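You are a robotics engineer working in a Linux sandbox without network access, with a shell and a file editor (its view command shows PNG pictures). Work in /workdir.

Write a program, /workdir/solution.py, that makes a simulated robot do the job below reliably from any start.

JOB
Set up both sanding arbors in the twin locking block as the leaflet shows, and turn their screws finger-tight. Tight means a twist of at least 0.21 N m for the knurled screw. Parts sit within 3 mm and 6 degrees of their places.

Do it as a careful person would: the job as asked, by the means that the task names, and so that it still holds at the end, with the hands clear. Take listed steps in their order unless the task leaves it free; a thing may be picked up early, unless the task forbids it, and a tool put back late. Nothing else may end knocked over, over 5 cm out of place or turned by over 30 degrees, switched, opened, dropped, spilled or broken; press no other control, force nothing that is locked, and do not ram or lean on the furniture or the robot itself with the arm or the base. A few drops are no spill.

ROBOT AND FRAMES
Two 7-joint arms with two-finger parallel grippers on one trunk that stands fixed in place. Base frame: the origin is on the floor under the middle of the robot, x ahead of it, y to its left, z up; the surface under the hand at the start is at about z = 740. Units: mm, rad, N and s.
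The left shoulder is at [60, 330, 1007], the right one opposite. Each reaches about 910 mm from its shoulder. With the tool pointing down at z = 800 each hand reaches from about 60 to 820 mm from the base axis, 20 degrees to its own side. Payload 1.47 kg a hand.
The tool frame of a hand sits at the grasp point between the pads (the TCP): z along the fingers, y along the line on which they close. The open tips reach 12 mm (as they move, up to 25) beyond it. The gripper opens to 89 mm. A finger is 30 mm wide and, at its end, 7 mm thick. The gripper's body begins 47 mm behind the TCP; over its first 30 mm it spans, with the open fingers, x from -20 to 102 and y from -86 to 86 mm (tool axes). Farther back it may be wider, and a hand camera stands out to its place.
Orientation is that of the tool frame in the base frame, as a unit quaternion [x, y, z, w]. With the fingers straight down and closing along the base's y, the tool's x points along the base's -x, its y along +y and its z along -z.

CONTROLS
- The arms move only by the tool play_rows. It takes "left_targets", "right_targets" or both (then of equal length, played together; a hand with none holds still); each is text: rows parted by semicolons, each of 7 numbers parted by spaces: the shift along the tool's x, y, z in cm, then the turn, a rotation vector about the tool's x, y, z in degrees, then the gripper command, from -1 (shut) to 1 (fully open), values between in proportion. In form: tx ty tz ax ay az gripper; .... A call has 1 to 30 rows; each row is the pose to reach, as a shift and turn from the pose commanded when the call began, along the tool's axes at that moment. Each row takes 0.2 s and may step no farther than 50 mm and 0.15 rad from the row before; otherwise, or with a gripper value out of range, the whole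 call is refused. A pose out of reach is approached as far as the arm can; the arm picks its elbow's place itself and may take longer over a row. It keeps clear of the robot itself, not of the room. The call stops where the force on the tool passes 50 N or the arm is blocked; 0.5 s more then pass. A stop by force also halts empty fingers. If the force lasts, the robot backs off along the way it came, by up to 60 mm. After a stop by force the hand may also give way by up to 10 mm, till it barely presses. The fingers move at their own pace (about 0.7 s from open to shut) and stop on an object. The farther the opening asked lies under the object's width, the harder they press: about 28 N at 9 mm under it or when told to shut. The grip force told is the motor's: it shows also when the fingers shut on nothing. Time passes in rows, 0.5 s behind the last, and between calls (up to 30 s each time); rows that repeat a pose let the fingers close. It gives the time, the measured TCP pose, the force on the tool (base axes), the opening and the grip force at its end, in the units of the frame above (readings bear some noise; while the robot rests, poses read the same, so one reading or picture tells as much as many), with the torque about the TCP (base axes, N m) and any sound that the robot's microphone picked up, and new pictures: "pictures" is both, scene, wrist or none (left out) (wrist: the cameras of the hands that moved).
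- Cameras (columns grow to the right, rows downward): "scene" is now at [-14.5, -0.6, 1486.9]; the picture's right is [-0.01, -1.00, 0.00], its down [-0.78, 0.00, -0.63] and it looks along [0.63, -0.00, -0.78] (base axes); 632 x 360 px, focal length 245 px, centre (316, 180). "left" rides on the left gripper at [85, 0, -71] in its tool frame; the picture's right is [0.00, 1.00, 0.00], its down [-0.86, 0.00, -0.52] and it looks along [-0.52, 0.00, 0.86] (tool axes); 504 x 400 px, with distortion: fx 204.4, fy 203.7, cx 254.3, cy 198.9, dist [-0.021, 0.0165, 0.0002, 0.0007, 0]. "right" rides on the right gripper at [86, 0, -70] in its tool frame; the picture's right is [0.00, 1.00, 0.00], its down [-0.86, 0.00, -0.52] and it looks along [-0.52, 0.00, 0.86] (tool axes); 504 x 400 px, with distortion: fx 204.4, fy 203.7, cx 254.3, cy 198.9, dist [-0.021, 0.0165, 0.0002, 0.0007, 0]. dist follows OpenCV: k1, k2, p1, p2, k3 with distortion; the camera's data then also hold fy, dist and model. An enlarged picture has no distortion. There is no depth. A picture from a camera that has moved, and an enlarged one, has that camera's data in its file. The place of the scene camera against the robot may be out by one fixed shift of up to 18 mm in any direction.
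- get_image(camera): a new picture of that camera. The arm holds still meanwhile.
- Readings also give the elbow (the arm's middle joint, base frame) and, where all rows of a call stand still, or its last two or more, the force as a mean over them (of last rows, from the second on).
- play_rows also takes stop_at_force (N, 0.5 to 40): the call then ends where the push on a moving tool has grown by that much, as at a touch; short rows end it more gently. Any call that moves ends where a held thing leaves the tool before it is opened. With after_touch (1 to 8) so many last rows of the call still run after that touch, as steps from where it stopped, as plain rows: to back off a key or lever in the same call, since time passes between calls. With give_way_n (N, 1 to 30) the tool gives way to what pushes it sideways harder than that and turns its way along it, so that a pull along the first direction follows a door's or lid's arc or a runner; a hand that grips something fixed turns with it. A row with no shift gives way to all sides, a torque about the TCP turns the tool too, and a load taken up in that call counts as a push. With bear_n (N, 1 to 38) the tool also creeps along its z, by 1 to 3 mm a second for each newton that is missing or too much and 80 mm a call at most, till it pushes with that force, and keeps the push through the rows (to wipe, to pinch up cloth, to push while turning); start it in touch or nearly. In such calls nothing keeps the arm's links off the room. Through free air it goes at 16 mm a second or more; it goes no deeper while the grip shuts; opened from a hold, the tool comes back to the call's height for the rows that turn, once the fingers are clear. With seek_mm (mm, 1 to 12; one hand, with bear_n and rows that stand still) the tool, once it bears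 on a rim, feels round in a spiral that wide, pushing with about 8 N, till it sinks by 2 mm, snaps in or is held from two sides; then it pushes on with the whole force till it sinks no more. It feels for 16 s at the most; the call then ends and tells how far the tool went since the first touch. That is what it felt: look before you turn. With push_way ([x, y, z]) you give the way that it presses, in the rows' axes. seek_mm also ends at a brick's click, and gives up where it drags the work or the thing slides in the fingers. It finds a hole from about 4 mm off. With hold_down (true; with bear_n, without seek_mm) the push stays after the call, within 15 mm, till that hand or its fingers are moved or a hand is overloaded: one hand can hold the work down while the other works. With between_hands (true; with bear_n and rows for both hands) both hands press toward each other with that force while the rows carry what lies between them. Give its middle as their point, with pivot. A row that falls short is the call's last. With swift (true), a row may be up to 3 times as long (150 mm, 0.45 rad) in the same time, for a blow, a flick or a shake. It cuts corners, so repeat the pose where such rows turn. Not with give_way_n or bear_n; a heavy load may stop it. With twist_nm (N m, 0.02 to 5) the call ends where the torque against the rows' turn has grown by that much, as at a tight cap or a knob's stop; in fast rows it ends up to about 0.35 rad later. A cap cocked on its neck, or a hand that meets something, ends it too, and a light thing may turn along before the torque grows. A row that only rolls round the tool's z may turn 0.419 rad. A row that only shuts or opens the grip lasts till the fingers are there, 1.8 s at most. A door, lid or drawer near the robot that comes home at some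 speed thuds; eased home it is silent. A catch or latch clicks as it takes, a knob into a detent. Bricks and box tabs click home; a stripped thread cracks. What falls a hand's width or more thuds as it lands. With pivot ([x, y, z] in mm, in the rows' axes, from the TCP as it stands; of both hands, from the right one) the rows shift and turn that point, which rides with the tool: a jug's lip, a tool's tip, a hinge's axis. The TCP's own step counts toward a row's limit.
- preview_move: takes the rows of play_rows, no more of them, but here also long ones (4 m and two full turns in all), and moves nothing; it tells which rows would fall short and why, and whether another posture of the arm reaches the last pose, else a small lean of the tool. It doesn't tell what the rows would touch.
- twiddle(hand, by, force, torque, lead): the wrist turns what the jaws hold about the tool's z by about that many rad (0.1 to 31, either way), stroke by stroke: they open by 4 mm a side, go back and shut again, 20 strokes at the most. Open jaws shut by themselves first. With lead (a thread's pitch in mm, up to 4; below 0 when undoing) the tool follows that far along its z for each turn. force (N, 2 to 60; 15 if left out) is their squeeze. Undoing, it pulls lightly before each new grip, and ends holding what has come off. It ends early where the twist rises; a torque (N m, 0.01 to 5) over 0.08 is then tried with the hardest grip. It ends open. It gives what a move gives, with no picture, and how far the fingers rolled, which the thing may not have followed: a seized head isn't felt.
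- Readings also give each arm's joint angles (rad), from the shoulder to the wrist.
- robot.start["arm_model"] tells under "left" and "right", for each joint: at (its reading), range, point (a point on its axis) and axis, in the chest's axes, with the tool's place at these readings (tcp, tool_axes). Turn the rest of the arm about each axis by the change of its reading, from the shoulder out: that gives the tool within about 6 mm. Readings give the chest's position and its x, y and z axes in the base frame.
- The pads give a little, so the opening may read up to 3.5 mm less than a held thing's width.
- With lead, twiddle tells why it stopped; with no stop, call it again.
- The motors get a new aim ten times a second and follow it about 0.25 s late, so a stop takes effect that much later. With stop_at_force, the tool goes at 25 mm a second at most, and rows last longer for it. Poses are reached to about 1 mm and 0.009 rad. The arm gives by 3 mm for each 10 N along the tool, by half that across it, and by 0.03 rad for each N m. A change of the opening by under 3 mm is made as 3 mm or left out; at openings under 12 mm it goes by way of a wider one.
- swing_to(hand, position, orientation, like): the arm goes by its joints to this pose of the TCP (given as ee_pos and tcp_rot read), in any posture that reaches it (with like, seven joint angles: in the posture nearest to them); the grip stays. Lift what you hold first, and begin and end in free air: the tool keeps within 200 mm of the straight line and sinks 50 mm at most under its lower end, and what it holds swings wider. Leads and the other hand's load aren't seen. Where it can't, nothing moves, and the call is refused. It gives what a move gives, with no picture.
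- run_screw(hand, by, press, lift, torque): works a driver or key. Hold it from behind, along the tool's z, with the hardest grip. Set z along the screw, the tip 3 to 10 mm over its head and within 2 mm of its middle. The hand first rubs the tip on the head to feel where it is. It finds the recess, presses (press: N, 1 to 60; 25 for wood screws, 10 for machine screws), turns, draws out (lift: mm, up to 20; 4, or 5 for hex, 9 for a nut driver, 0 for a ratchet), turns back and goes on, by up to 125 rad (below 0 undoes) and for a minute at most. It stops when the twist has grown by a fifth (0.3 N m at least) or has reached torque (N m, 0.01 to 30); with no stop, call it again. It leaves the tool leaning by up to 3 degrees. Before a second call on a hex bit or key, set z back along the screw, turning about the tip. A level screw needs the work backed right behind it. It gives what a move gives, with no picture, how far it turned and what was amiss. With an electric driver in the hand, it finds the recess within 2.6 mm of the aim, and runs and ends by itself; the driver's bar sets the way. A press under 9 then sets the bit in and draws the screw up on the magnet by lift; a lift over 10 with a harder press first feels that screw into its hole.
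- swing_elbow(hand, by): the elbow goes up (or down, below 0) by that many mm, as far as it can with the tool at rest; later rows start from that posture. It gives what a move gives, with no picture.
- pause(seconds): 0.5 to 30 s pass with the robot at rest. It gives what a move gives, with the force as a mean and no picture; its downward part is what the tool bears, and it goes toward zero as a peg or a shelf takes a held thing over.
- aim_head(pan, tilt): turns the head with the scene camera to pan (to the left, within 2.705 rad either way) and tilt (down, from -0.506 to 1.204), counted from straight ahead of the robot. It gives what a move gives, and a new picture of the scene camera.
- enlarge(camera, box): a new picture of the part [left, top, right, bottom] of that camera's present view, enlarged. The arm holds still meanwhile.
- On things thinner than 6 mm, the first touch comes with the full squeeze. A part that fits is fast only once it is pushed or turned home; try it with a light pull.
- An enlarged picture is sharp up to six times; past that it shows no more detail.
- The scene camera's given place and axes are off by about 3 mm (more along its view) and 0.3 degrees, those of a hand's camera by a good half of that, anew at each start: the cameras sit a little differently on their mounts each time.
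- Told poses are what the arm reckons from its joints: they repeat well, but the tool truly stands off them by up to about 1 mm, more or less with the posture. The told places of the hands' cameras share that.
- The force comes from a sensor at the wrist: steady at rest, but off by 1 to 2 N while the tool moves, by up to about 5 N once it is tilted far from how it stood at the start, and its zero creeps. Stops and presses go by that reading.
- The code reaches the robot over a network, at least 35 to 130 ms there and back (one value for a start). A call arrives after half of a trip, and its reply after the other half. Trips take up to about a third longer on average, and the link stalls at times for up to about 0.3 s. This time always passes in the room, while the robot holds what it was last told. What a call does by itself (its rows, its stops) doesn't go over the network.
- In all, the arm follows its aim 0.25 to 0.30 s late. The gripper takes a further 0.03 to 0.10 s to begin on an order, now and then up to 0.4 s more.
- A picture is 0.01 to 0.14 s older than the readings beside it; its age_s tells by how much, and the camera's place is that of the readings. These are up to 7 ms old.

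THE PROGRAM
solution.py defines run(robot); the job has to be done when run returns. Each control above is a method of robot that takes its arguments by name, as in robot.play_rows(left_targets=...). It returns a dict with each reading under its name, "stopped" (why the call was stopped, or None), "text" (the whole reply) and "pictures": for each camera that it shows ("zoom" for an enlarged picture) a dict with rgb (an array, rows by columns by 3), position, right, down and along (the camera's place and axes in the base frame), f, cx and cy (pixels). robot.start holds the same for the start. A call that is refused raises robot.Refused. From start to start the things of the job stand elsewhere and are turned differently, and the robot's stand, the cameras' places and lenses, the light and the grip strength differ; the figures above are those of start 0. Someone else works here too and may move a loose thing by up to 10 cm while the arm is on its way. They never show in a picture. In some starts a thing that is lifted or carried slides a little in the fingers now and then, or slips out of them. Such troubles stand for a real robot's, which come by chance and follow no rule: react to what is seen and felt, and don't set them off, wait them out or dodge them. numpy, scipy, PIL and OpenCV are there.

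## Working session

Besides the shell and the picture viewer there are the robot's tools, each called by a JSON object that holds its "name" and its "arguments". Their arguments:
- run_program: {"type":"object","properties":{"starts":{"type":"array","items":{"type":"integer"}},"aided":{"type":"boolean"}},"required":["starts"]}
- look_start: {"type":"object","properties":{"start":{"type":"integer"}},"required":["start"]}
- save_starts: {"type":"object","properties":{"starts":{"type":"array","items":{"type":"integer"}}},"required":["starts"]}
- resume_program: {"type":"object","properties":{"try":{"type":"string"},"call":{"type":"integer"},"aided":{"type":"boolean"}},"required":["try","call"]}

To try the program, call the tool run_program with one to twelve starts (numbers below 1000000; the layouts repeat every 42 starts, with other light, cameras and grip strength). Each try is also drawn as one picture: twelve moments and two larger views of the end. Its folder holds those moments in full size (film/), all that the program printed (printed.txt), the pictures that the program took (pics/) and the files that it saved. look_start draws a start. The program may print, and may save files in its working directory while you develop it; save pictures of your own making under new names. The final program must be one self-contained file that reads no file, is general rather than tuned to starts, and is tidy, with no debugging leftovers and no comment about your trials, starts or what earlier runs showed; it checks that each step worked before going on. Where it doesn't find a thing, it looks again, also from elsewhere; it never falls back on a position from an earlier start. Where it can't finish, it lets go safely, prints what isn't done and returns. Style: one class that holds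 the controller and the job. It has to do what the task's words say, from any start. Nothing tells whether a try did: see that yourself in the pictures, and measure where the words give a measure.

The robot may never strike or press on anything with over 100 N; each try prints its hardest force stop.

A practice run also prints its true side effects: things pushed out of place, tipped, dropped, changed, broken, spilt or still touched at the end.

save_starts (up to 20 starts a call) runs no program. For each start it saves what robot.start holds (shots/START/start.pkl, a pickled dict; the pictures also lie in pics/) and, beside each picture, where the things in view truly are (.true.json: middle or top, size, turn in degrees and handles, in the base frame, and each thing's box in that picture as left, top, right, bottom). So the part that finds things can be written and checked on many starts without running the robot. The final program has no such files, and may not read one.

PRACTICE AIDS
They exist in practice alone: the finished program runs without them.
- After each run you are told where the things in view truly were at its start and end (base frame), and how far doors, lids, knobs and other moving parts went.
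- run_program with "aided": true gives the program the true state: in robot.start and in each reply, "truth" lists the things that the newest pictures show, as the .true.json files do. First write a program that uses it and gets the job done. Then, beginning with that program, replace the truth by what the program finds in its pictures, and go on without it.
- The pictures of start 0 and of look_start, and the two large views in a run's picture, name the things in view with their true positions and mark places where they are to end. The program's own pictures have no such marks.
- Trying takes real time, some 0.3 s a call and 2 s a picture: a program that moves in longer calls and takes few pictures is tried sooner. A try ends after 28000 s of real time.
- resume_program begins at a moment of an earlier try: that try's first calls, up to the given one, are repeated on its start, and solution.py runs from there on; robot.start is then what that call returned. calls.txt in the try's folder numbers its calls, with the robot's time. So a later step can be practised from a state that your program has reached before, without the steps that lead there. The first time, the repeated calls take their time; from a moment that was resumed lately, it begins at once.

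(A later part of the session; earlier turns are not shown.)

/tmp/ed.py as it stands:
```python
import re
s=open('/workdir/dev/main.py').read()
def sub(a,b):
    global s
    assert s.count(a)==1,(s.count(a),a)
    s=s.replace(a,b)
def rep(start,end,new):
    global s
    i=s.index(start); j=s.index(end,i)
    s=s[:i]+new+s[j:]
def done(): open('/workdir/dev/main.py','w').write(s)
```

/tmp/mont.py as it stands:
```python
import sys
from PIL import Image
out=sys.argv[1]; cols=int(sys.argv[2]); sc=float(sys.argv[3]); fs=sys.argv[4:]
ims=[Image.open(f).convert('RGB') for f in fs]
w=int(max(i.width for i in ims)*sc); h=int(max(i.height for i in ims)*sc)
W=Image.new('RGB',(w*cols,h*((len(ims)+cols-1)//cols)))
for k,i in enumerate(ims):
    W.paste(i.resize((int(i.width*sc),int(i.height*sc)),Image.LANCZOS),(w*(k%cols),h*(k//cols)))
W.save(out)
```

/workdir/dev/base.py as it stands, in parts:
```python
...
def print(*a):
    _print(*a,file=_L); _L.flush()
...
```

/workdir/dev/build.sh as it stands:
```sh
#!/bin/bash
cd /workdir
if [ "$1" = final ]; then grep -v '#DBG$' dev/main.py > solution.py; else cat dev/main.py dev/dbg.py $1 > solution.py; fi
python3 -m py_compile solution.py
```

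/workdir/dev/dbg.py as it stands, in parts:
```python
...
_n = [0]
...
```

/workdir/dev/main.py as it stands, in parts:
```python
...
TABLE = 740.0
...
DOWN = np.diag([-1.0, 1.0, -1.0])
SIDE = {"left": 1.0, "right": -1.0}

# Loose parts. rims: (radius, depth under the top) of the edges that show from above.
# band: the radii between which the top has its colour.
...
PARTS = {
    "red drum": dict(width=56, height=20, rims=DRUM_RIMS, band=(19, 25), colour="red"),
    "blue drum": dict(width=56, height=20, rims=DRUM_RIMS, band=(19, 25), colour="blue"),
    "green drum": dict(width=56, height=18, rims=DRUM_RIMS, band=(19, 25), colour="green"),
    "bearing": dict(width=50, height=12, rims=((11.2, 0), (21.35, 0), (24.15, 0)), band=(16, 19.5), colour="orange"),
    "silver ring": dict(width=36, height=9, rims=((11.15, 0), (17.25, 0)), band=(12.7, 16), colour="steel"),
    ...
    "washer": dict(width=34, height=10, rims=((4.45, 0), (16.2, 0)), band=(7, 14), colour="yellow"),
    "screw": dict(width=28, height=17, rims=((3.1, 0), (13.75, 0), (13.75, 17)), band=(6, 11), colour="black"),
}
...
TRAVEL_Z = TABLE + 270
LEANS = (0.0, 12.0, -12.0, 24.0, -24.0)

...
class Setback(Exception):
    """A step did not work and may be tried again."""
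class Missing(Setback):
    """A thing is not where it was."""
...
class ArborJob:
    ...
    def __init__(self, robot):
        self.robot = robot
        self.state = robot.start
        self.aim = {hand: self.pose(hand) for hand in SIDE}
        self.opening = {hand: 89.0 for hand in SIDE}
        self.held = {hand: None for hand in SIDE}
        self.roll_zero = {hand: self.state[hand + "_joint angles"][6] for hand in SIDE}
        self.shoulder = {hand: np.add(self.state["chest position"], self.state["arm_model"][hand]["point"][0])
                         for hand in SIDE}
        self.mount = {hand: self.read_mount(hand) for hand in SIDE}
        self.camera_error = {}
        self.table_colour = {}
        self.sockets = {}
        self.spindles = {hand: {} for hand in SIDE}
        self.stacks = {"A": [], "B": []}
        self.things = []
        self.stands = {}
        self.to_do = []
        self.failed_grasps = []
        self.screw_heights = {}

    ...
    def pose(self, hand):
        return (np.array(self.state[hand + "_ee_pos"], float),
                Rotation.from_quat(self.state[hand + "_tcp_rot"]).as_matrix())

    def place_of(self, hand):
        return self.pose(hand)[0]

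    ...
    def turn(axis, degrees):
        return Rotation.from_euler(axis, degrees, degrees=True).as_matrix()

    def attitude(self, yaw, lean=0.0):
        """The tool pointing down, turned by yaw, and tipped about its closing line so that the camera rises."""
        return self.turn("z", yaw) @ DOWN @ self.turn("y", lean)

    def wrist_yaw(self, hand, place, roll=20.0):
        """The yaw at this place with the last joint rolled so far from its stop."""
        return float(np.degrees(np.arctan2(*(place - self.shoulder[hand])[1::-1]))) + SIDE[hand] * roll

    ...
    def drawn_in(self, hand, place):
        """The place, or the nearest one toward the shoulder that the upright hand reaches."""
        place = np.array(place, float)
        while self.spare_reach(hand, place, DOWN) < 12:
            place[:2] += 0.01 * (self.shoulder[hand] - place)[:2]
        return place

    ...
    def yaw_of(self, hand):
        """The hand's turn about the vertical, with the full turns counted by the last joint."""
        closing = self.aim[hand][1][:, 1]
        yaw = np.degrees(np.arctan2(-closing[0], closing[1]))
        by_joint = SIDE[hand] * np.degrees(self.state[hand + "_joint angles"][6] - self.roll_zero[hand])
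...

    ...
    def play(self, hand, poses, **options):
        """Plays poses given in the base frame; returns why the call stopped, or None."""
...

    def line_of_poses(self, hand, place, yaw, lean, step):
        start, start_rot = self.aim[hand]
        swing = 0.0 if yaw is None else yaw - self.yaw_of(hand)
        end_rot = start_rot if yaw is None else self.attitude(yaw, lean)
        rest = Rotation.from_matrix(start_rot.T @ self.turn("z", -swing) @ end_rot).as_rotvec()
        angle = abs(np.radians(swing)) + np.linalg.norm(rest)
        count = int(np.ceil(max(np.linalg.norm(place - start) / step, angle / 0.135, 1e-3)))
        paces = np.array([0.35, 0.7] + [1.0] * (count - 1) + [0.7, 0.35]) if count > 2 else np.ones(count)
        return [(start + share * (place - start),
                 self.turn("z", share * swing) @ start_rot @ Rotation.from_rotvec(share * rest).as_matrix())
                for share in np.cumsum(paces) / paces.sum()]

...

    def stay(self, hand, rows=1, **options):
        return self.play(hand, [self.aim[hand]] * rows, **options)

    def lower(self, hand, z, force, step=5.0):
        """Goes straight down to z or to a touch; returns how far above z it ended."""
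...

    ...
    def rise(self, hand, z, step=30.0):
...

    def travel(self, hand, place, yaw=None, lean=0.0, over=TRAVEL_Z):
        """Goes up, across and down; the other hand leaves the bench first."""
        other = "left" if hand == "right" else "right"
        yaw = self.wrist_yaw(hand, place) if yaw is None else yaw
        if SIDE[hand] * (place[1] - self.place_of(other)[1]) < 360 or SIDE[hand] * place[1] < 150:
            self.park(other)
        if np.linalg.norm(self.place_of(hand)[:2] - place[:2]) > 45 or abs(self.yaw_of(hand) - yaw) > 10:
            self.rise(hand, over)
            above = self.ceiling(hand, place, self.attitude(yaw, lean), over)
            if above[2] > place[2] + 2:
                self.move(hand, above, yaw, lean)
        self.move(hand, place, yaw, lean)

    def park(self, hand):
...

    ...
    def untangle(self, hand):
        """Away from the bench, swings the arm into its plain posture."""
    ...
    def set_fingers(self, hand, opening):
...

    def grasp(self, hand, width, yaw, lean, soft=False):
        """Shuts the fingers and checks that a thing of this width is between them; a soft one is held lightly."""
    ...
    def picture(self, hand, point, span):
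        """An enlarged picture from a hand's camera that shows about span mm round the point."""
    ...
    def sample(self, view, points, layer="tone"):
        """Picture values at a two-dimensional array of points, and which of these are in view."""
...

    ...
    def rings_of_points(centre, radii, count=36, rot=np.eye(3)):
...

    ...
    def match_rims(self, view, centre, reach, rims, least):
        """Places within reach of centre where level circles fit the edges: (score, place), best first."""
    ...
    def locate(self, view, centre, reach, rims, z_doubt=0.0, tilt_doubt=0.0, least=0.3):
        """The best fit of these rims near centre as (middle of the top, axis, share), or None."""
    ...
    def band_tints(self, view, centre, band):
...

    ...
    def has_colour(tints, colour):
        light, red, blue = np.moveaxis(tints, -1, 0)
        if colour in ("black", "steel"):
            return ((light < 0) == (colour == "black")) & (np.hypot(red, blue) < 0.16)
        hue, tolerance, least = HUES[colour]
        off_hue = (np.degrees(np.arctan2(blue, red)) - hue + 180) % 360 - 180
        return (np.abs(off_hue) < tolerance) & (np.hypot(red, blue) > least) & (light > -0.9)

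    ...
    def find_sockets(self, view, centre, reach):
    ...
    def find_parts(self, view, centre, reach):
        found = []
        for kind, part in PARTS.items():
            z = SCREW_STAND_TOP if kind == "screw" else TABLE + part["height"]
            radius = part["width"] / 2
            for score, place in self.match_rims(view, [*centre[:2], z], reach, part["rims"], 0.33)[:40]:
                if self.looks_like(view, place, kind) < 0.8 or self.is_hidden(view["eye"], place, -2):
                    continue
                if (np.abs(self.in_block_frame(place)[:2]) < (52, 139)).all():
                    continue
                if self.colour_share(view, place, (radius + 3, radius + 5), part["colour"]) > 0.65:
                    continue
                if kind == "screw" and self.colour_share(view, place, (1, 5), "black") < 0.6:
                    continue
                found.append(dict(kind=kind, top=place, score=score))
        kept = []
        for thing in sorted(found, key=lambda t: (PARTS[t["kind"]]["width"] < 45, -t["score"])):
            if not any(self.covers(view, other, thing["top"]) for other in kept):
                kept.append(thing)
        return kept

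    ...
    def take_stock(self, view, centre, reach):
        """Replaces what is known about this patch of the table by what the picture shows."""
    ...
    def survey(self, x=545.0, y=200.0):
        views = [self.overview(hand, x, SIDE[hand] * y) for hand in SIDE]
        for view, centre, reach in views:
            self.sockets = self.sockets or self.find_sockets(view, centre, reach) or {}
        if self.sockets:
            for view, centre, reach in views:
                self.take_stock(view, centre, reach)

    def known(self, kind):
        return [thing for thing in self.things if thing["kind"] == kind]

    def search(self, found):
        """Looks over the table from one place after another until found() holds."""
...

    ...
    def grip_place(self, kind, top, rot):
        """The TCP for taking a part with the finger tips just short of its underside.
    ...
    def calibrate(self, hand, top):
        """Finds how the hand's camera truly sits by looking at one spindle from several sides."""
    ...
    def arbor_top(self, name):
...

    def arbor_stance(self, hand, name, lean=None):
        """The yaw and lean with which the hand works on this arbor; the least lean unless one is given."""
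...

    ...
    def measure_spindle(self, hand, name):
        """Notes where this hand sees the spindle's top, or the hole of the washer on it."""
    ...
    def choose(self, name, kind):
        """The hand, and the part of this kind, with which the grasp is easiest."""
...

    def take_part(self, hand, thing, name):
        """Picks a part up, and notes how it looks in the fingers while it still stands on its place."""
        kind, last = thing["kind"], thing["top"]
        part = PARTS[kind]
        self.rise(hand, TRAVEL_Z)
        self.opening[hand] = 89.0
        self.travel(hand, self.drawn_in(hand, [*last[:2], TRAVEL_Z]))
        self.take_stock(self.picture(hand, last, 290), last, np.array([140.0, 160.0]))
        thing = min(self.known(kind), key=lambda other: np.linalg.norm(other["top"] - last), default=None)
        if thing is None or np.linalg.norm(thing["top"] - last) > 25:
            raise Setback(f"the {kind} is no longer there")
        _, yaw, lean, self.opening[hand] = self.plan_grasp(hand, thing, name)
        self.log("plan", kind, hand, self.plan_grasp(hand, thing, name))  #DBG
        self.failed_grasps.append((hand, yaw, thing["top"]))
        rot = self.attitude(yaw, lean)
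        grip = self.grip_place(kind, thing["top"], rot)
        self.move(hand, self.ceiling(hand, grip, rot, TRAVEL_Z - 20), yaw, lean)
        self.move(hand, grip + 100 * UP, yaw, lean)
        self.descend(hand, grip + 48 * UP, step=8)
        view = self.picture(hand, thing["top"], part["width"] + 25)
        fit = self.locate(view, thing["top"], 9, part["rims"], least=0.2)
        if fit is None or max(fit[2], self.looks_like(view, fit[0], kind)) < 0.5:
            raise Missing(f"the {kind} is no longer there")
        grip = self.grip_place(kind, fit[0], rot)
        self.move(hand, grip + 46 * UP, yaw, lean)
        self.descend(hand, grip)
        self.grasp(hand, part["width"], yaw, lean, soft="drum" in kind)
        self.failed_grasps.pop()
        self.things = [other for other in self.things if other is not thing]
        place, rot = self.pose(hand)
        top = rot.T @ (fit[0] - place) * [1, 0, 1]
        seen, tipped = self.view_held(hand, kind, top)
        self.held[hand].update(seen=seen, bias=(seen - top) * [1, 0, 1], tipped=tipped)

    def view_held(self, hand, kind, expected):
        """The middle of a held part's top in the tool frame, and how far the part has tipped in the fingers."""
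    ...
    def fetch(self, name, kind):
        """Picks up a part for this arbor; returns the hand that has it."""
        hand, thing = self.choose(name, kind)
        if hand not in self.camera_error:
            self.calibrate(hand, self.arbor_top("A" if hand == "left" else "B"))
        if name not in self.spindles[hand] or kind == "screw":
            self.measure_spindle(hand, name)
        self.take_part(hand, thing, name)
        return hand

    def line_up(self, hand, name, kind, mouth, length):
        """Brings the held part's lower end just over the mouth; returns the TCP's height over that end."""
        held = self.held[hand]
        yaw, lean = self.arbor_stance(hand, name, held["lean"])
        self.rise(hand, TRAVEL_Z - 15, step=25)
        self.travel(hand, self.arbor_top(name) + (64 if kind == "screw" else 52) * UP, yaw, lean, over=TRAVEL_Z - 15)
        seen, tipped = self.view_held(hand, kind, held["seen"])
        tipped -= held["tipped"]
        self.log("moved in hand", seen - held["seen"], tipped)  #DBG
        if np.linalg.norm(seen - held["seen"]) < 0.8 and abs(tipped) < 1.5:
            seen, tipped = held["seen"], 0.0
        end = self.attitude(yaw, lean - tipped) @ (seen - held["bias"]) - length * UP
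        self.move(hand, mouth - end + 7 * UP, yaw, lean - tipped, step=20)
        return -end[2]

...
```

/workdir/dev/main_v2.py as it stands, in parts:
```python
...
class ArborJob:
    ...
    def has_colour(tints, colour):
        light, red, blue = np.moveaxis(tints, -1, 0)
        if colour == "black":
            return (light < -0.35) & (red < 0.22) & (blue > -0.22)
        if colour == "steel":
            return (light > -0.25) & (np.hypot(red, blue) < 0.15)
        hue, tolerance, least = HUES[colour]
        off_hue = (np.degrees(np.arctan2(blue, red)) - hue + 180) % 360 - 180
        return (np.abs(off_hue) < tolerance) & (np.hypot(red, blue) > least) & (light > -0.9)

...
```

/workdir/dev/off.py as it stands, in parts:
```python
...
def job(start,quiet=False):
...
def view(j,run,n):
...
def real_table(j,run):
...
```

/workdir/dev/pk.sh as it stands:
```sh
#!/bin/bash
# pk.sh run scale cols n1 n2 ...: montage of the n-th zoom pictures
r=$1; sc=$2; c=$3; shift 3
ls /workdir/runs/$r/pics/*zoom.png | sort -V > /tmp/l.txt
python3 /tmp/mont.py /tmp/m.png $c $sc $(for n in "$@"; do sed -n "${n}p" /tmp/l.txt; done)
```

View /tmp/m.png

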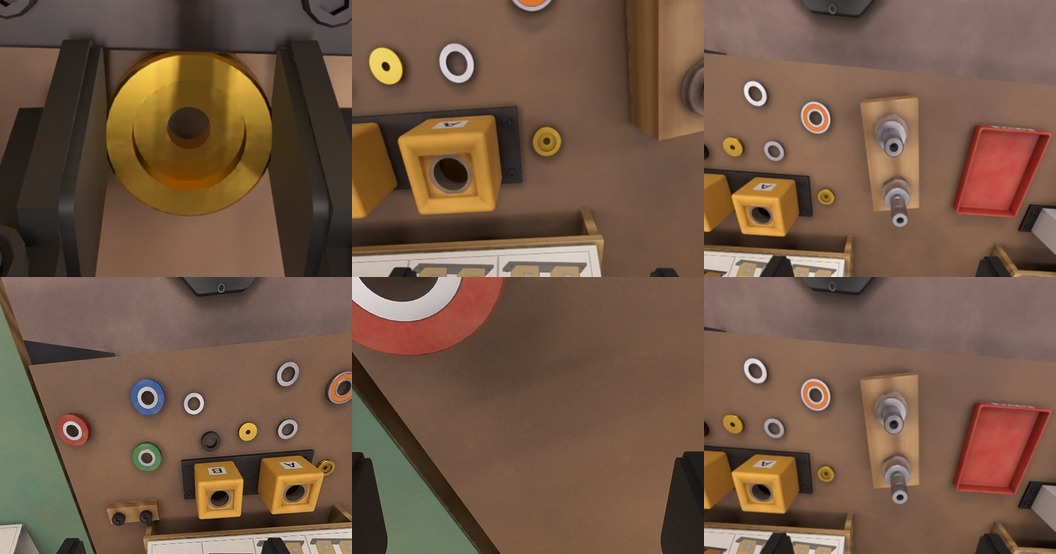

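```bash
cd /workdir && for s in 3 18; do echo "== $s"; grep -B2 -A1 "  \. [lr] .*left the tool" runs/018_start$s/log.txt | grep "  \. [lr]\|SOUND\|held" | sed 's/ j \[[^]]*\]//; s/F \[[^]]*\] //' | cut -c1-110; done; dev/pk.sh 018_start18 0.6 3 81 85 58
```

```text
== 3
[1223]   . r [498.6, -79.1, 1010.0] yaw 12 Tz 0.01 w 34.8 27.6   
[1223]   . r [498.5, -79.1, 1009.5] yaw 12 Tz 0.01 w 34.8 27.7   
[1228]   . r [498.5, -79.8, 918.7] yaw 13 Tz 0.01 w 0.0 20.1 {'stop_at_force': 9} stopped in row 20 (right han
[1348]   . l [443.5, 109.2, 1010.2] yaw 25 Tz -0.01 w 48.8 27.4   
[1349]   . l [444.6, 109.6, 1009.6] yaw 25 Tz 0.01 w 48.8 27.7   
[1353]   . l [443.7, 110.4, 923.4] yaw 26 Tz 0.0 w 5.5 3.0 {'stop_at_force': 9} stopped in row 19 (left hand):
[1353]   . newkey stopped in row 19 (left hand) the held thing left the tool; the commanded pose is now the me
== 18
[744]   . l [603.8, 106.6, 1009.9] yaw 55 Tz 0.01 w 34.0 28.1   
[745]   . l [604.2, 107.7, 1009.8] yaw 55 Tz 0.02 w 34.0 27.7   
[747]   . l [604.4, 107.4, 969.0] yaw 55 Tz 0.01 w 0.0 20.0 {'stop_at_force': 9} stopped in row 10 (left hand)
[888] held washer expected [-4.81 -0.   19.5 ] seen [-6.47  0.47 23.03] tilt 0.08 0.6
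[890]   . l [643.2, 83.3, 913.0] yaw 91 Tz -0.05 w 0.0 20.7  stopped in row 9 (left hand): the held thing left
[890]   . newkey stopped in row 9 (left hand) the held thing left the tool; the commanded pose is now the meas
[1220]   . l [494.9, 87.2, 996.0] yaw -19 Tz 0.01 w 48.8 27.5   
[1222]   . l [494.7, 87.1, 995.4] yaw -19 Tz 0.01 w 48.8 27.4   
[1223]   . l [494.9, 87.1, 1009.8] yaw -19 Tz 0.01 w 17.6 3.0  stopped in row 2 (left hand): the held thing le
[1223]   . newkey stopped in row 2 (left hand) the held thing left the tool; the commanded pose is now the mea
```

View /tmp/m.png

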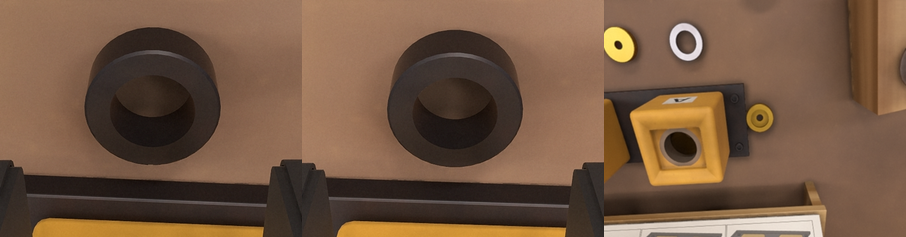

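```bash
cd /workdir
cat > /tmp/t.py <<'E'
import sys; sys.path.insert(0,'/workdir/dev')
from off import *
run='018_start18'; j=job(18,True); real_table(j,run)
for n in (62,63):
    v=view(j,run,n); f=j.locate(v,[643,80,750],9,((11.3,0),(16.5,0)),z_doubt=2.); print(n,f)
    r=np.arange(2,20,.1); val=j.sample(v,j.rings_of_points(f[0],r,120))[0]
    g=np.linalg.norm(gaussian_filter1d(val,1.5,axis=1,order=1),axis=2); g=np.median(g,0)
    print([(round(r[i],1),round(float(g[i]),3)) for i in range(1,len(r)-1) if g[i]>g[i-1] and g[i]>g[i+1] and g[i]>.008])
for n in (58,62,64,65):
    v=view(j,run,n)
    for rims in (((11.2,0),(16.7,0)),((11.2,0),(16.7,0),(4.45,5)),PARTS['washer']['rims']):
        m=j.match_rims(v,[641,78,750],9,rims,0.1)[:1]; print(n,rims,m)
    t=j.band_tints(v,m[0][1],(12.5,15.5)); print('   ',np.percentile(t,[10,50,90],axis=0).round(2).tolist(), np.percentile(np.degrees(np.arctan2(t[:,2],t[:,1])),[10,50,90]))
E
python3 /tmp/t.py
```

```text
62 (array([641.31,  78.52, 750.06]), array([ 0., -0.,  1.]), 0.7020125690226754)
[(2.2, 0.017), (3.5, 0.03), (4.3, 0.009), (4.9, 0.011), (9.7, 0.01), (10.1, 0.015), (11.3, 0.105), (16.4, 0.125), (16.9, 0.1)]
63 (array([640.87,  78.37, 750.17]), array([ 0., -0.,  1.]), 0.7246204586699605)
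[(2.9, 0.015), (3.3, 0.012), (3.6, 0.012), (4.3, 0.011), (6.4, 0.008), (7.1, 0.008), (7.5, 0.01), (8.1, 0.009), (8.6, 0.008), (8.9, 0.009), (9.3, 0.009), (9.7, 0.013), (11.3, 0.109), (16.4, 0.154)]
58 ((11.2, 0), (16.7, 0)) [(0.7682474851608276, array([641.74,  82.45, 750.  ]))]
58 ((11.2, 0), (16.7, 0), (4.45, 5)) [(0.8130514621734619, array([641.74,  82.45, 750.  ]))]
58 ((4.45, 0), (16.2, 0)) [(0.8497573137283325, array([641.  ,  82.45, 750.  ]))]
    [[-0.05, 0.18, -0.96], [0.02, 0.19, -0.94], [0.09, 0.2, -0.91]] [-79.2  -78.42 -77.85]
62 ((11.2, 0), (16.7, 0)) [(0.772889256477356, array([641.6,  78.6, 750. ]))]
62 ((11.2, 0), (16.7, 0), (4.45, 5)) [(0.8360071182250977, array([641.3,  78.6, 750. ]))]
62 ((4.45, 0), (16.2, 0)) [(0.7888873815536499, array([641.3,  77.4, 750. ]))]
    [[-0.5, 0.17, -1.04], [-0.11, 0.2, -0.96], [0.1, 0.24, -0.94]] [-79.96 -78.48 -76.82]
64 ((11.2, 0), (16.7, 0)) []
64 ((11.2, 0), (16.7, 0), (4.45, 5)) []
64 ((4.45, 0), (16.2, 0)) [(0.1350611448287964, array([639.36,  86.22, 750.  ]))]
    [[-0.55, 0.18, -1.0], [-0.37, 0.2, -0.38], [-0.07, 0.22, -0.21]] [-79.22 -60.92 -45.91]
65 ((11.2, 0), (16.7, 0)) []
65 ((11.2, 0), (16.7, 0), (4.45, 5)) []
65 ((4.45, 0), (16.2, 0)) []Traceback (most recent call last):
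  File "/tmp/t.py", line 13, in <module>
    t=j.band_tints(v,m[0][1],(12.5,15.5)); print('   ',np.percentile(t,[10,50,90],axis=0).round(2).tolist(), np.percentile(np.degrees(np.arctan2(t[:,2],t[:,1])),[10,50,90]))
                     ~^^^
IndexError: list index out of range
```

```bash
cd /workdir && cat > /tmp/e1.py <<'E'
exec(open('/tmp/ed.py').read())
sub('''        if colour in ("black", "steel"):
            return ((light < 0) == (colour == "black")) & (np.hypot(red, blue) < 0.16)
''','''        if colour == "black":
            return (light < 0) & (np.hypot(red, blue) < 0.16) | (light < -0.4) & (red < 0.22) & (blue > -0.22)
        if colour == "steel":
            return (light > 0) & (np.hypot(red, blue) < 0.16)
''')
sub('''    "screw": dict(''','''    "upturned washer": dict(width=34, height=10, rims=((11.3, 0), (16.4, 0)), band=(12.5, 15.5), colour="yellow"),
    "screw": dict(''')
sub('''SIDE = {"left": 1.0, "right": -1.0}
''','''SIDE = {"left": 1.0, "right": -1.0}
OTHER = {"left": "right", "right": "left"}
''')
sub('''        other = "left" if hand == "right" else "right"
''','''        other = OTHER[hand]
''')
sub('''key=lambda t: (PARTS[t["kind"]]["width"] < 45, -t["score"])):''','''key=lambda t: -t["score"] - 0.15 * (PARTS[t["kind"]]["width"] > 45)):''')
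sub('''        return [thing for thing in self.things if thing["kind"] == kind]
''','''        """The things of this kind on the table, however they lie."""
        return [thing for thing in self.things if thing["kind"].endswith(kind)]
''')
rep('''        views = [self.overview(hand''','''    def known''','''        self.overviews += [self.overview(hand, x, SIDE[hand] * y) for hand in SIDE]
        for overview in self.overviews:
            self.sockets = self.sockets or self.find_sockets(*overview) or {}
        while self.sockets and self.overviews:
            self.take_stock(*self.overviews.pop(0))

''')
sub('''        self.things = []
''','''        self.overviews = []
        self.things = []
''')
# general attitudes
rep('''    def line_of_poses(''','''    def stay(''','''    def line_of_poses(self, hand, place, yaw, lean, step, rot):
        start, start_rot = self.aim[hand]
        swing = 0.0 if yaw is None else yaw - self.yaw_of(hand)
        end_rot = rot if yaw is None else self.attitude(yaw, lean)
        rest = Rotation.from_matrix(start_rot.T @ self.turn("z", -swing) @ end_rot).as_rotvec()
        angle = abs(np.radians(swing)) + np.linalg.norm(rest)
        count = int(np.ceil(max(np.linalg.norm(place - start) / step, angle / 0.135, 1e-3)))
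        paces = np.array([0.35, 0.7] + [1.0] * (count - 1) + [0.7, 0.35]) if count > 2 else np.ones(count)
        return [(start + share * (place - start),
                 self.turn("z", share * swing) @ start_rot @ Rotation.from_rotvec(share * rest).as_matrix())
                for share in np.cumsum(paces) / paces.sum()]

    def glide(self, hand, place, yaw=None, lean=0.0, step=40.0, rot=None, **options):
        """Goes in a straight line, turning to a yaw and lean or to the axes rot; with neither it does not turn."""
        rot = self.aim[hand][1] if rot is None else rot
        for _ in range(5):
            poses = self.line_of_poses(hand, np.asarray(place, float), yaw, lean, step, rot)
            stopped = self.play(hand, poses if len(poses) <= 30 else poses[:24], **options)
            if stopped or len(poses) <= 30:
                break
        return stopped

    def move(self, hand, place, yaw=None, lean=0.0, step=40.0, rot=None):
        """A move through free air, which has to arrive."""
        rot = self.aim[hand][1] if rot is None else rot
        end_rot = rot if yaw is None else self.attitude(yaw, lean)
        for _ in range(3):
            stopped = self.glide(hand, place, yaw, lean, step, rot)
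            if stopped and "force" in stopped:
                break
            miss = Rotation.from_matrix(end_rot.T @ self.pose(hand)[1]).magnitude()
            if miss < 0.05 and np.linalg.norm(self.place_of(hand) - place) < 3:
                return
        raise Setback(f"the {hand} hand did not get where it was sent")

''')
rep('''        fit = self.locate(view, thing["top"], 9, part["rims"], least=0.2)''','''        grip = self.grip_place(kind, fit[0], rot)''','''        fits = {look: self.locate(view, thing["top"], 9, PARTS[look]["rims"], least=0.2)
                for look in PARTS if look.endswith(kind)}
        kind, fit = max(fits.items(), key=lambda item: item[1][2] if item[1] else 0)
        if fit is None:
            raise Missing(f"the {kind} is no longer there")
''')
sub('''    def take_part(self, hand, thing, name):
        """Picks a part up, and notes how it looks in the fingers while it still stands on its place."""
        kind, last = thing["kind"], thing["top"]
        part = PARTS[kind]
''','''    def take_part(self, hand, kind, last, name):
        """Picks a part up, and notes how it looks in the fingers while it still stands on its place."""
        part = PARTS[kind]
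''')
sub('''        self.held[hand].update(seen=seen, bias=(seen - top) * [1, 0, 1], tipped=tipped)
''','''        self.held[hand].update(kind=kind, seen=seen, bias=(seen - top) * [1, 0, 1], tipped=tipped)

    def turn_over(self, giver, name):
        """Passes an upturned washer to the other hand, which takes it from its closed face; returns that hand."""
        taker, held, part = OTHER[giver], self.held[giver], PARTS["washer"]
        lean = self.arbor_stance(taker, name)[1]
        rooms = {hand: MEETING + [0, 110 * SIDE[hand], 0] for hand in SIDE}
        self.park(taker)
        self.rise(giver, TRAVEL_Z, step=25)
        self.opening[taker] = part["width"] + 14
        for hand in (giver, taker):
            self.move(hand, rooms[hand], 90 * SIDE[hand])
            self.move(hand, rooms[hand], 90 * SIDE[hand], 90 + (held["lean"] if hand == giver else 0))
        try:
            self.move(giver, MEETING)
            place, rot = self.pose(giver)
            frame = self.attitude(90 * SIDE[taker], 90) @ self.turn("z", -90 * SIDE[taker]) @ DOWN.T
            face = place + rot @ (held["seen"] - held["bias"]) + part["height"] * frame[:, 2]
            grip = face + frame @ self.grip_place("washer", np.zeros(3), self.attitude(0, lean))
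            self.move(taker, rooms[taker], rot=frame @ self.attitude(0, lean))
            self.move(taker, grip + 35 * frame[:, 2], step=20)
            self.stay(taker)
            self.glide(taker, grip, step=5, stop_at_force=5)
            self.log("handover miss", self.place_of(taker) - grip)  #DBG
            self.dbg_scene()  #DBG
            if np.linalg.norm(self.place_of(taker) - grip) > 2.5:
                raise Setback("the hands do not meet")
            self.grasp(taker, part["width"], held["yaw"], lean)
            place, rot = self.pose(taker)
            self.held[taker].update(kind="washer", seen=rot.T @ (face - place) * [1, 0, 1], bias=np.zeros(3), tipped=0.0,
                                    place=held["place"])
            self.set_fingers(giver, part["width"] + 14)
        finally:
            for hand in (giver, taker):
                self.move(hand, rooms[hand], step=20)
            for hand in (giver, taker):
                self.move(hand, rooms[hand], rot=self.attitude(90 * SIDE[hand], 90))
                self.move(hand, rooms[hand], 90 * SIDE[hand])
        return taker
''')
sub('''LEANS = (''','''MEETING = np.array([490.0, 0.0, TABLE + 360])
LEANS = (''')
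rep('''        hand, thing = self.choose(name, kind)
''','''    def line_up''','''        hand, thing = self.choose(name, kind)
        for one in (hand, OTHER[hand]) if thing["kind"] == "upturned washer" else (hand,):
            if one not in self.camera_error:
                self.calibrate(one, self.arbor_top("A" if one == "left" else "B"))
            if name not in self.spindles[one] or kind == "screw":
                self.measure_spindle(one, name)
        self.take_part(hand, kind, thing["top"], name)
        if self.held[hand]["kind"] == "upturned washer":
            if name not in self.spindles[OTHER[hand]]:
                self.spindles[OTHER[hand]][name] = self.spindles[hand][name]
            hand = self.turn_over(hand, name)
        return hand

''')
done()
E
python3 /tmp/e1.py && cat > /tmp/p.py <<'E'
import json
class P(ArborJob):
    def note(self, tag, hand, at):
        self.set_fingers(hand, 89.0); self.rise(hand, TRAVEL_Z)
        self.travel(hand, self.drawn_in(hand, [*at[:2], TRAVEL_Z]))
        self.picture(hand, [*at[:2], TABLE], 300)
        t = [x for x in self.robot.get_image(camera=hand)['truth'] if tag in x['name'] and 'stand' not in x['name']]
        self.log('TRUTH', _n[0], json.dumps(t)); return t
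    def close(self, hand, c):
        for roll in (20, 140):
            self.opening[hand] = 50
            self.travel(hand, self.drawn_in(hand, [*c[:2], 860]), self.wrist_yaw(hand, c, roll)); self.stay(hand); self.picture(hand, c, 70)
def run(robot):
    j = P(robot); j.to_do = [("B", "arbor"), ("A", "arbor")]
    for h in SIDE: j.untangle(h)
    j.search(lambda: j.sockets); j.search(lambda: len(j.known('screw')) == 2)
    j.calibrate('left', j.known('arbor')[0]['top'])
    try:
        w = min(j.known('washer'), key=lambda t: t['top'][1])['top']
        j.take_part('left', 'washer', w, 'A'); j.turn_over('left', 'B')
        j.park('left'); j.move('right', np.array([*w[:2], TRAVEL_Z]), j.wrist_yaw('right', w)); j.view_held('right', 'upturned washer', j.held['right']['seen'])
        j.lower('right', 763, 6); j.set_fingers('right', 48); j.rise('right', TRAVEL_Z); j.survey()
        j.take_part('right', 'washer', w, 'A'); j.log('KIND', j.held['right']['kind']); j.turn_over('right', 'A')
        j.park('right'); j.move('left', np.array([*w[:2], TRAVEL_Z]), j.wrist_yaw('left', w)); j.view_held('left', 'washer', j.held['left']['seen'])
        j.lower('left', 763, 6); j.set_fingers('left', 48); j.rise('left', TRAVEL_Z)
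    except Exception as e:
        j.log('ERR', repr(e))
    for k, s in enumerate(j.known('screw')):
        j.take_part('right', 'screw', s['top'], 'B'); j.rise('right', 900 + 50 * k, step=25); j.set_fingers('right', 40)
        t = j.note('screw', 'right', s['top'])
    for x in t:
        c = np.array(x['centre'])
        if c[0] < 660 and abs(c[2] - 764) > 2: j.close('right', c); j.log('CLOSE', _n[0], c)
    j.park('right'); j.dbg_scene()
E
dev/build.sh /tmp/p.py
```

```text
(no output)
```

{"name": "run_program", "arguments": {"starts": [5,6,10], "aided": true}}

```text
start 5: the program ran to its end; ended at 298 s after 156 calls; force stops 0; side effects: none; picture: runs/019_start5/film.png
truly, at the start (base frame, mm): long arbor middle [441.0, 265.0, 835.0], turned -77.0 degrees; black distance ring middle [499.0, -58.0, 747.0], turned 68.0 degrees; guide bearing middle [521.0, 169.0, 746.0], turned 106.0 degrees; silver distance ring middle [438.0, -115.0, 744.0], turned 83.0 degrees; red sanding drum middle [433.0, -316.0, 750.0], turned 86.0 degrees; cup washer middle [510.0, 89.0, 745.0], turned 87.0 degrees; long arbor middle [528.0, 285.0, 835.0], turned -52.0 degrees; silver distance ring middle [425.0, 22.0, 744.0], turned 87.0 degrees; blue sanding drum middle [434.0, -190.0, 750.0], turned 91.0 degrees; silver distance ring middle [410.0, -57.0, 744.0], turned 76.0 degrees; green polishing drum middle [522.0, -217.0, 749.0], turned 120.0 degrees; cup washer middle [482.0, 0.0, 745.0], turned 81.0 degrees; knurled screw middle [631.0, -266.0, 764.0], turned 108.0 degrees; knurled screw middle [649.0, -323.0, 764.0], turned 108.0 degrees; arbor stand middle [484.0, 275.0, 780.0], turned -77.0 degrees; screw stand middle [640.0, -295.0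, 753.0], turned -72.0 degrees
truly, at the end (base frame, mm): long arbor middle [441.0, 265.0, 835.0], turned -77.0 degrees; black distance ring middle [499.0, -58.0, 747.0], turned 68.0 degrees; guide bearing middle [521.0, 169.0, 746.0], turned 106.0 degrees; silver distance ring middle [438.0, -115.0, 744.0], turned 83.0 degrees; red sanding drum middle [433.0, -316.0, 750.0], turned 86.0 degrees; cup washer middle [510.0, 89.0, 745.0], turned 87.0 degrees; long arbor middle [528.0, 285.0, 835.0], turned -52.0 degrees; silver distance ring middle [425.0, 22.0, 744.0], turned 87.0 degrees; blue sanding drum middle [434.0, -190.0, 750.0], turned 91.0 degrees; silver distance ring middle [410.0, -57.0, 744.0], turned 76.0 degrees; green polishing drum middle [522.0, -217.0, 749.0], turned 120.0 degrees; cup washer middle [481.0, -1.0, 745.0], turned -140.0 degrees; knurled screw middle [631.0, -265.0, 764.0], turned 109.0 degrees; knurled screw middle [649.0, -323.0, 764.0], turned 125.0 degrees; arbor stand middle [484.0, 275.0, 780.0], turned -77.0 degrees; brown mailer left inner wall middle [348.0, -524.0, 741.0], turned to 0.0 degrees (shut 90.0, open 0.0)
truly, parts that move: left sprung finger turns from 0 (shut) to 16 (open) degrees: -0 at the start, -0 to -0 on the way, -0 at the end; brown mailer left inner wall turns from 90 (shut) to 0 (open) degrees: 0 at the start, 0 to 0 on the way, 0 at the end; brown mailer left wall top turns from 90 (shut) to 0 (open) degrees: 0 at the start, 0 to 0 on the way, 0 at the end; brown mailer left lid wing turns from 90 (shut) to 0 (open) degrees: 0 at the start, 0 to 0 on the way, 0 at the end

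start 6: the program ran to its end; ended at 302 s after 156 calls; force stops 0; side effects: none; picture: runs/019_start6/film.png
truly, at the start (base frame, mm): long arbor middle [480.0, 250.0, 835.0], turned -63.0 degrees; black distance ring middle [489.0, -64.0, 747.0], turned 87.0 degrees; guide bearing middle [426.0, 148.0, 746.0], turned 85.0 degrees; silver distance ring middle [494.0, -136.0, 744.0], turned 75.0 degrees; red sanding drum middle [509.0, -342.0, 750.0], turned 89.0 degrees; cup washer middle [490.0, 78.0, 745.0], turned 117.0 degrees; long arbor middle [560.0, 290.0, 835.0], turned -38.0 degrees; silver distance ring middle [418.0, 36.0, 744.0], turned 107.0 degrees; blue sanding drum middle [432.0, -209.0, 750.0], turned 71.0 degrees; silver distance ring middle [428.0, -79.0, 744.0], turned 76.0 degrees; green polishing drum middle [527.0, -235.0, 749.0], turned 96.0 degrees; cup washer middle [509.0, -7.0, 745.0], turned 92.0 degrees; knurled screw middle [614.0, -211.0, 764.0], turned 94.0 degrees; knurled screw middle [618.0, -271.0, 764.0], turned 94.0 degrees; arbor stand middle [520.0, 270.0, 780.0], turned -63.0 degrees; screw stand middle [616.0, -241.0, 753.0], turned -86.0 degrees
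truly, at the end (base frame, mm): long arbor middle [480.0, 250.0, 835.0], turned -63.0 degrees; black distance ring middle [489.0, -64.0, 747.0], turned 87.0 degrees; guide bearing middle [426.0, 148.0, 746.0], turned 85.0 degrees; silver distance ring middle [494.0, -136.0, 744.0], turned 75.0 degrees; red sanding drum middle [509.0, -342.0, 750.0], turned 89.0 degrees; cup washer middle [490.0, 78.0, 745.0], turned 117.0 degrees; long arbor middle [560.0, 290.0, 835.0], turned -38.0 degrees; silver distance ring middle [418.0, 36.0, 744.0], turned 107.0 degrees; blue sanding drum middle [432.0, -209.0, 750.0], turned 71.0 degrees; silver distance ring middle [428.0, -79.0, 744.0], turned 76.0 degrees; green polishing drum middle [527.0, -235.0, 749.0], turned 96.0 degrees; cup washer middle [509.0, -9.0, 745.0], turned -121.0 degrees; knurled screw middle [613.0, -211.0, 764.0], turned 108.0 degrees; knurled screw middle [620.0, -271.0, 764.0], turned 79.0 degrees; brown mailer left inner wall middle [348.0, -524.0, 741.0], turned to 0.0 degrees (shut 90.0, open 0.0); left sprung finger middle [537.0, 620.0, 849.0], turned to -0.0 degrees (shut 0.0, open 16.0)
truly, parts that move: left sprung finger turns from 0 (shut) to 16 (open) degrees: -0 at the start, -0 to -0 on the way, -0 at the end; brown mailer left inner wall turns from 90 (shut) to 0 (open) degrees: 0 at the start, 0 to 0 on the way, 0 at the end; brown mailer left wall top turns from 90 (shut) to 0 (open) degrees: 0 at the start, 0 to 0 on the way, 0 at the end

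start 10: the program ran to its end; ended at 308 s after 156 calls; force stops 0; side effects: none; picture: runs/019_start10/film.png
truly, at the start (base frame, mm): long arbor middle [565.0, 288.0, 835.0], turned -85.0 degrees; black distance ring middle [493.0, -75.0, 747.0], turned 73.0 degrees; guide bearing middle [443.0, 107.0, 746.0], turned 66.0 degrees; silver distance ring middle [499.0, -134.0, 744.0], turned 94.0 degrees; red sanding drum middle [443.0, -295.0, 750.0], turned 79.0 degrees; cup washer middle [547.0, 165.0, 745.0], turned 103.0 degrees; long arbor middle [655.0, 297.0, 835.0], turned -60.0 degrees; silver distance ring middle [435.0, 13.0, 744.0], turned 86.0 degrees; blue sanding drum middle [420.0, -192.0, 750.0], turned 99.0 degrees; silver distance ring middle [412.0, -101.0, 744.0], turned 79.0 degrees; green polishing drum middle [527.0, -222.0, 749.0], turned 78.0 degrees; cup washer middle [508.0, 29.0, 745.0], turned 122.0 degrees; knurled screw middle [636.0, -253.0, 764.0], turned 74.0 degrees; knurled screw middle [619.0, -311.0, 764.0], turned 74.0 degrees; arbor stand middle [610.0, 293.0, 780.0], turned -85.0 degrees; scrap tray middle [518.0, 473.0, 755.0], turned -90.0 degrees
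truly, at the end (base frame, mm): 
truly, parts that move: left sprung finger turns from 0 (shut) to 16 (open) degrees: -0 at the start, -0 to -0 on the way, -0 at the end; brown mailer left inner wall turns from 90 (shut) to 0 (open) degrees: 0 at the start, 0 to 0 on the way, 0 at the end; brown mailer left wall top turns from 90 (shut) to 0 (open) degrees: 0 at the start, 0 to 0 on the way, 0 at the end; brown mailer left lid wing turns from 90 (shut) to 0 (open) degrees: 0 at the start, 0 to 0 on the way, 0 at the end
```

```bash
cd /workdir; wc dev/main.py; ls runs | tail -20
```

```text
 1225  7489 66164 dev/main.py
014_start9
015_start9
016_start9
017_start0
017_start1
017_start10
017_start11
017_start2
017_start3
017_start5
017_start6
017_start7
017_start8
018_start0
018_start18
018_start2
018_start3
019_start10
019_start5
019_start6
```

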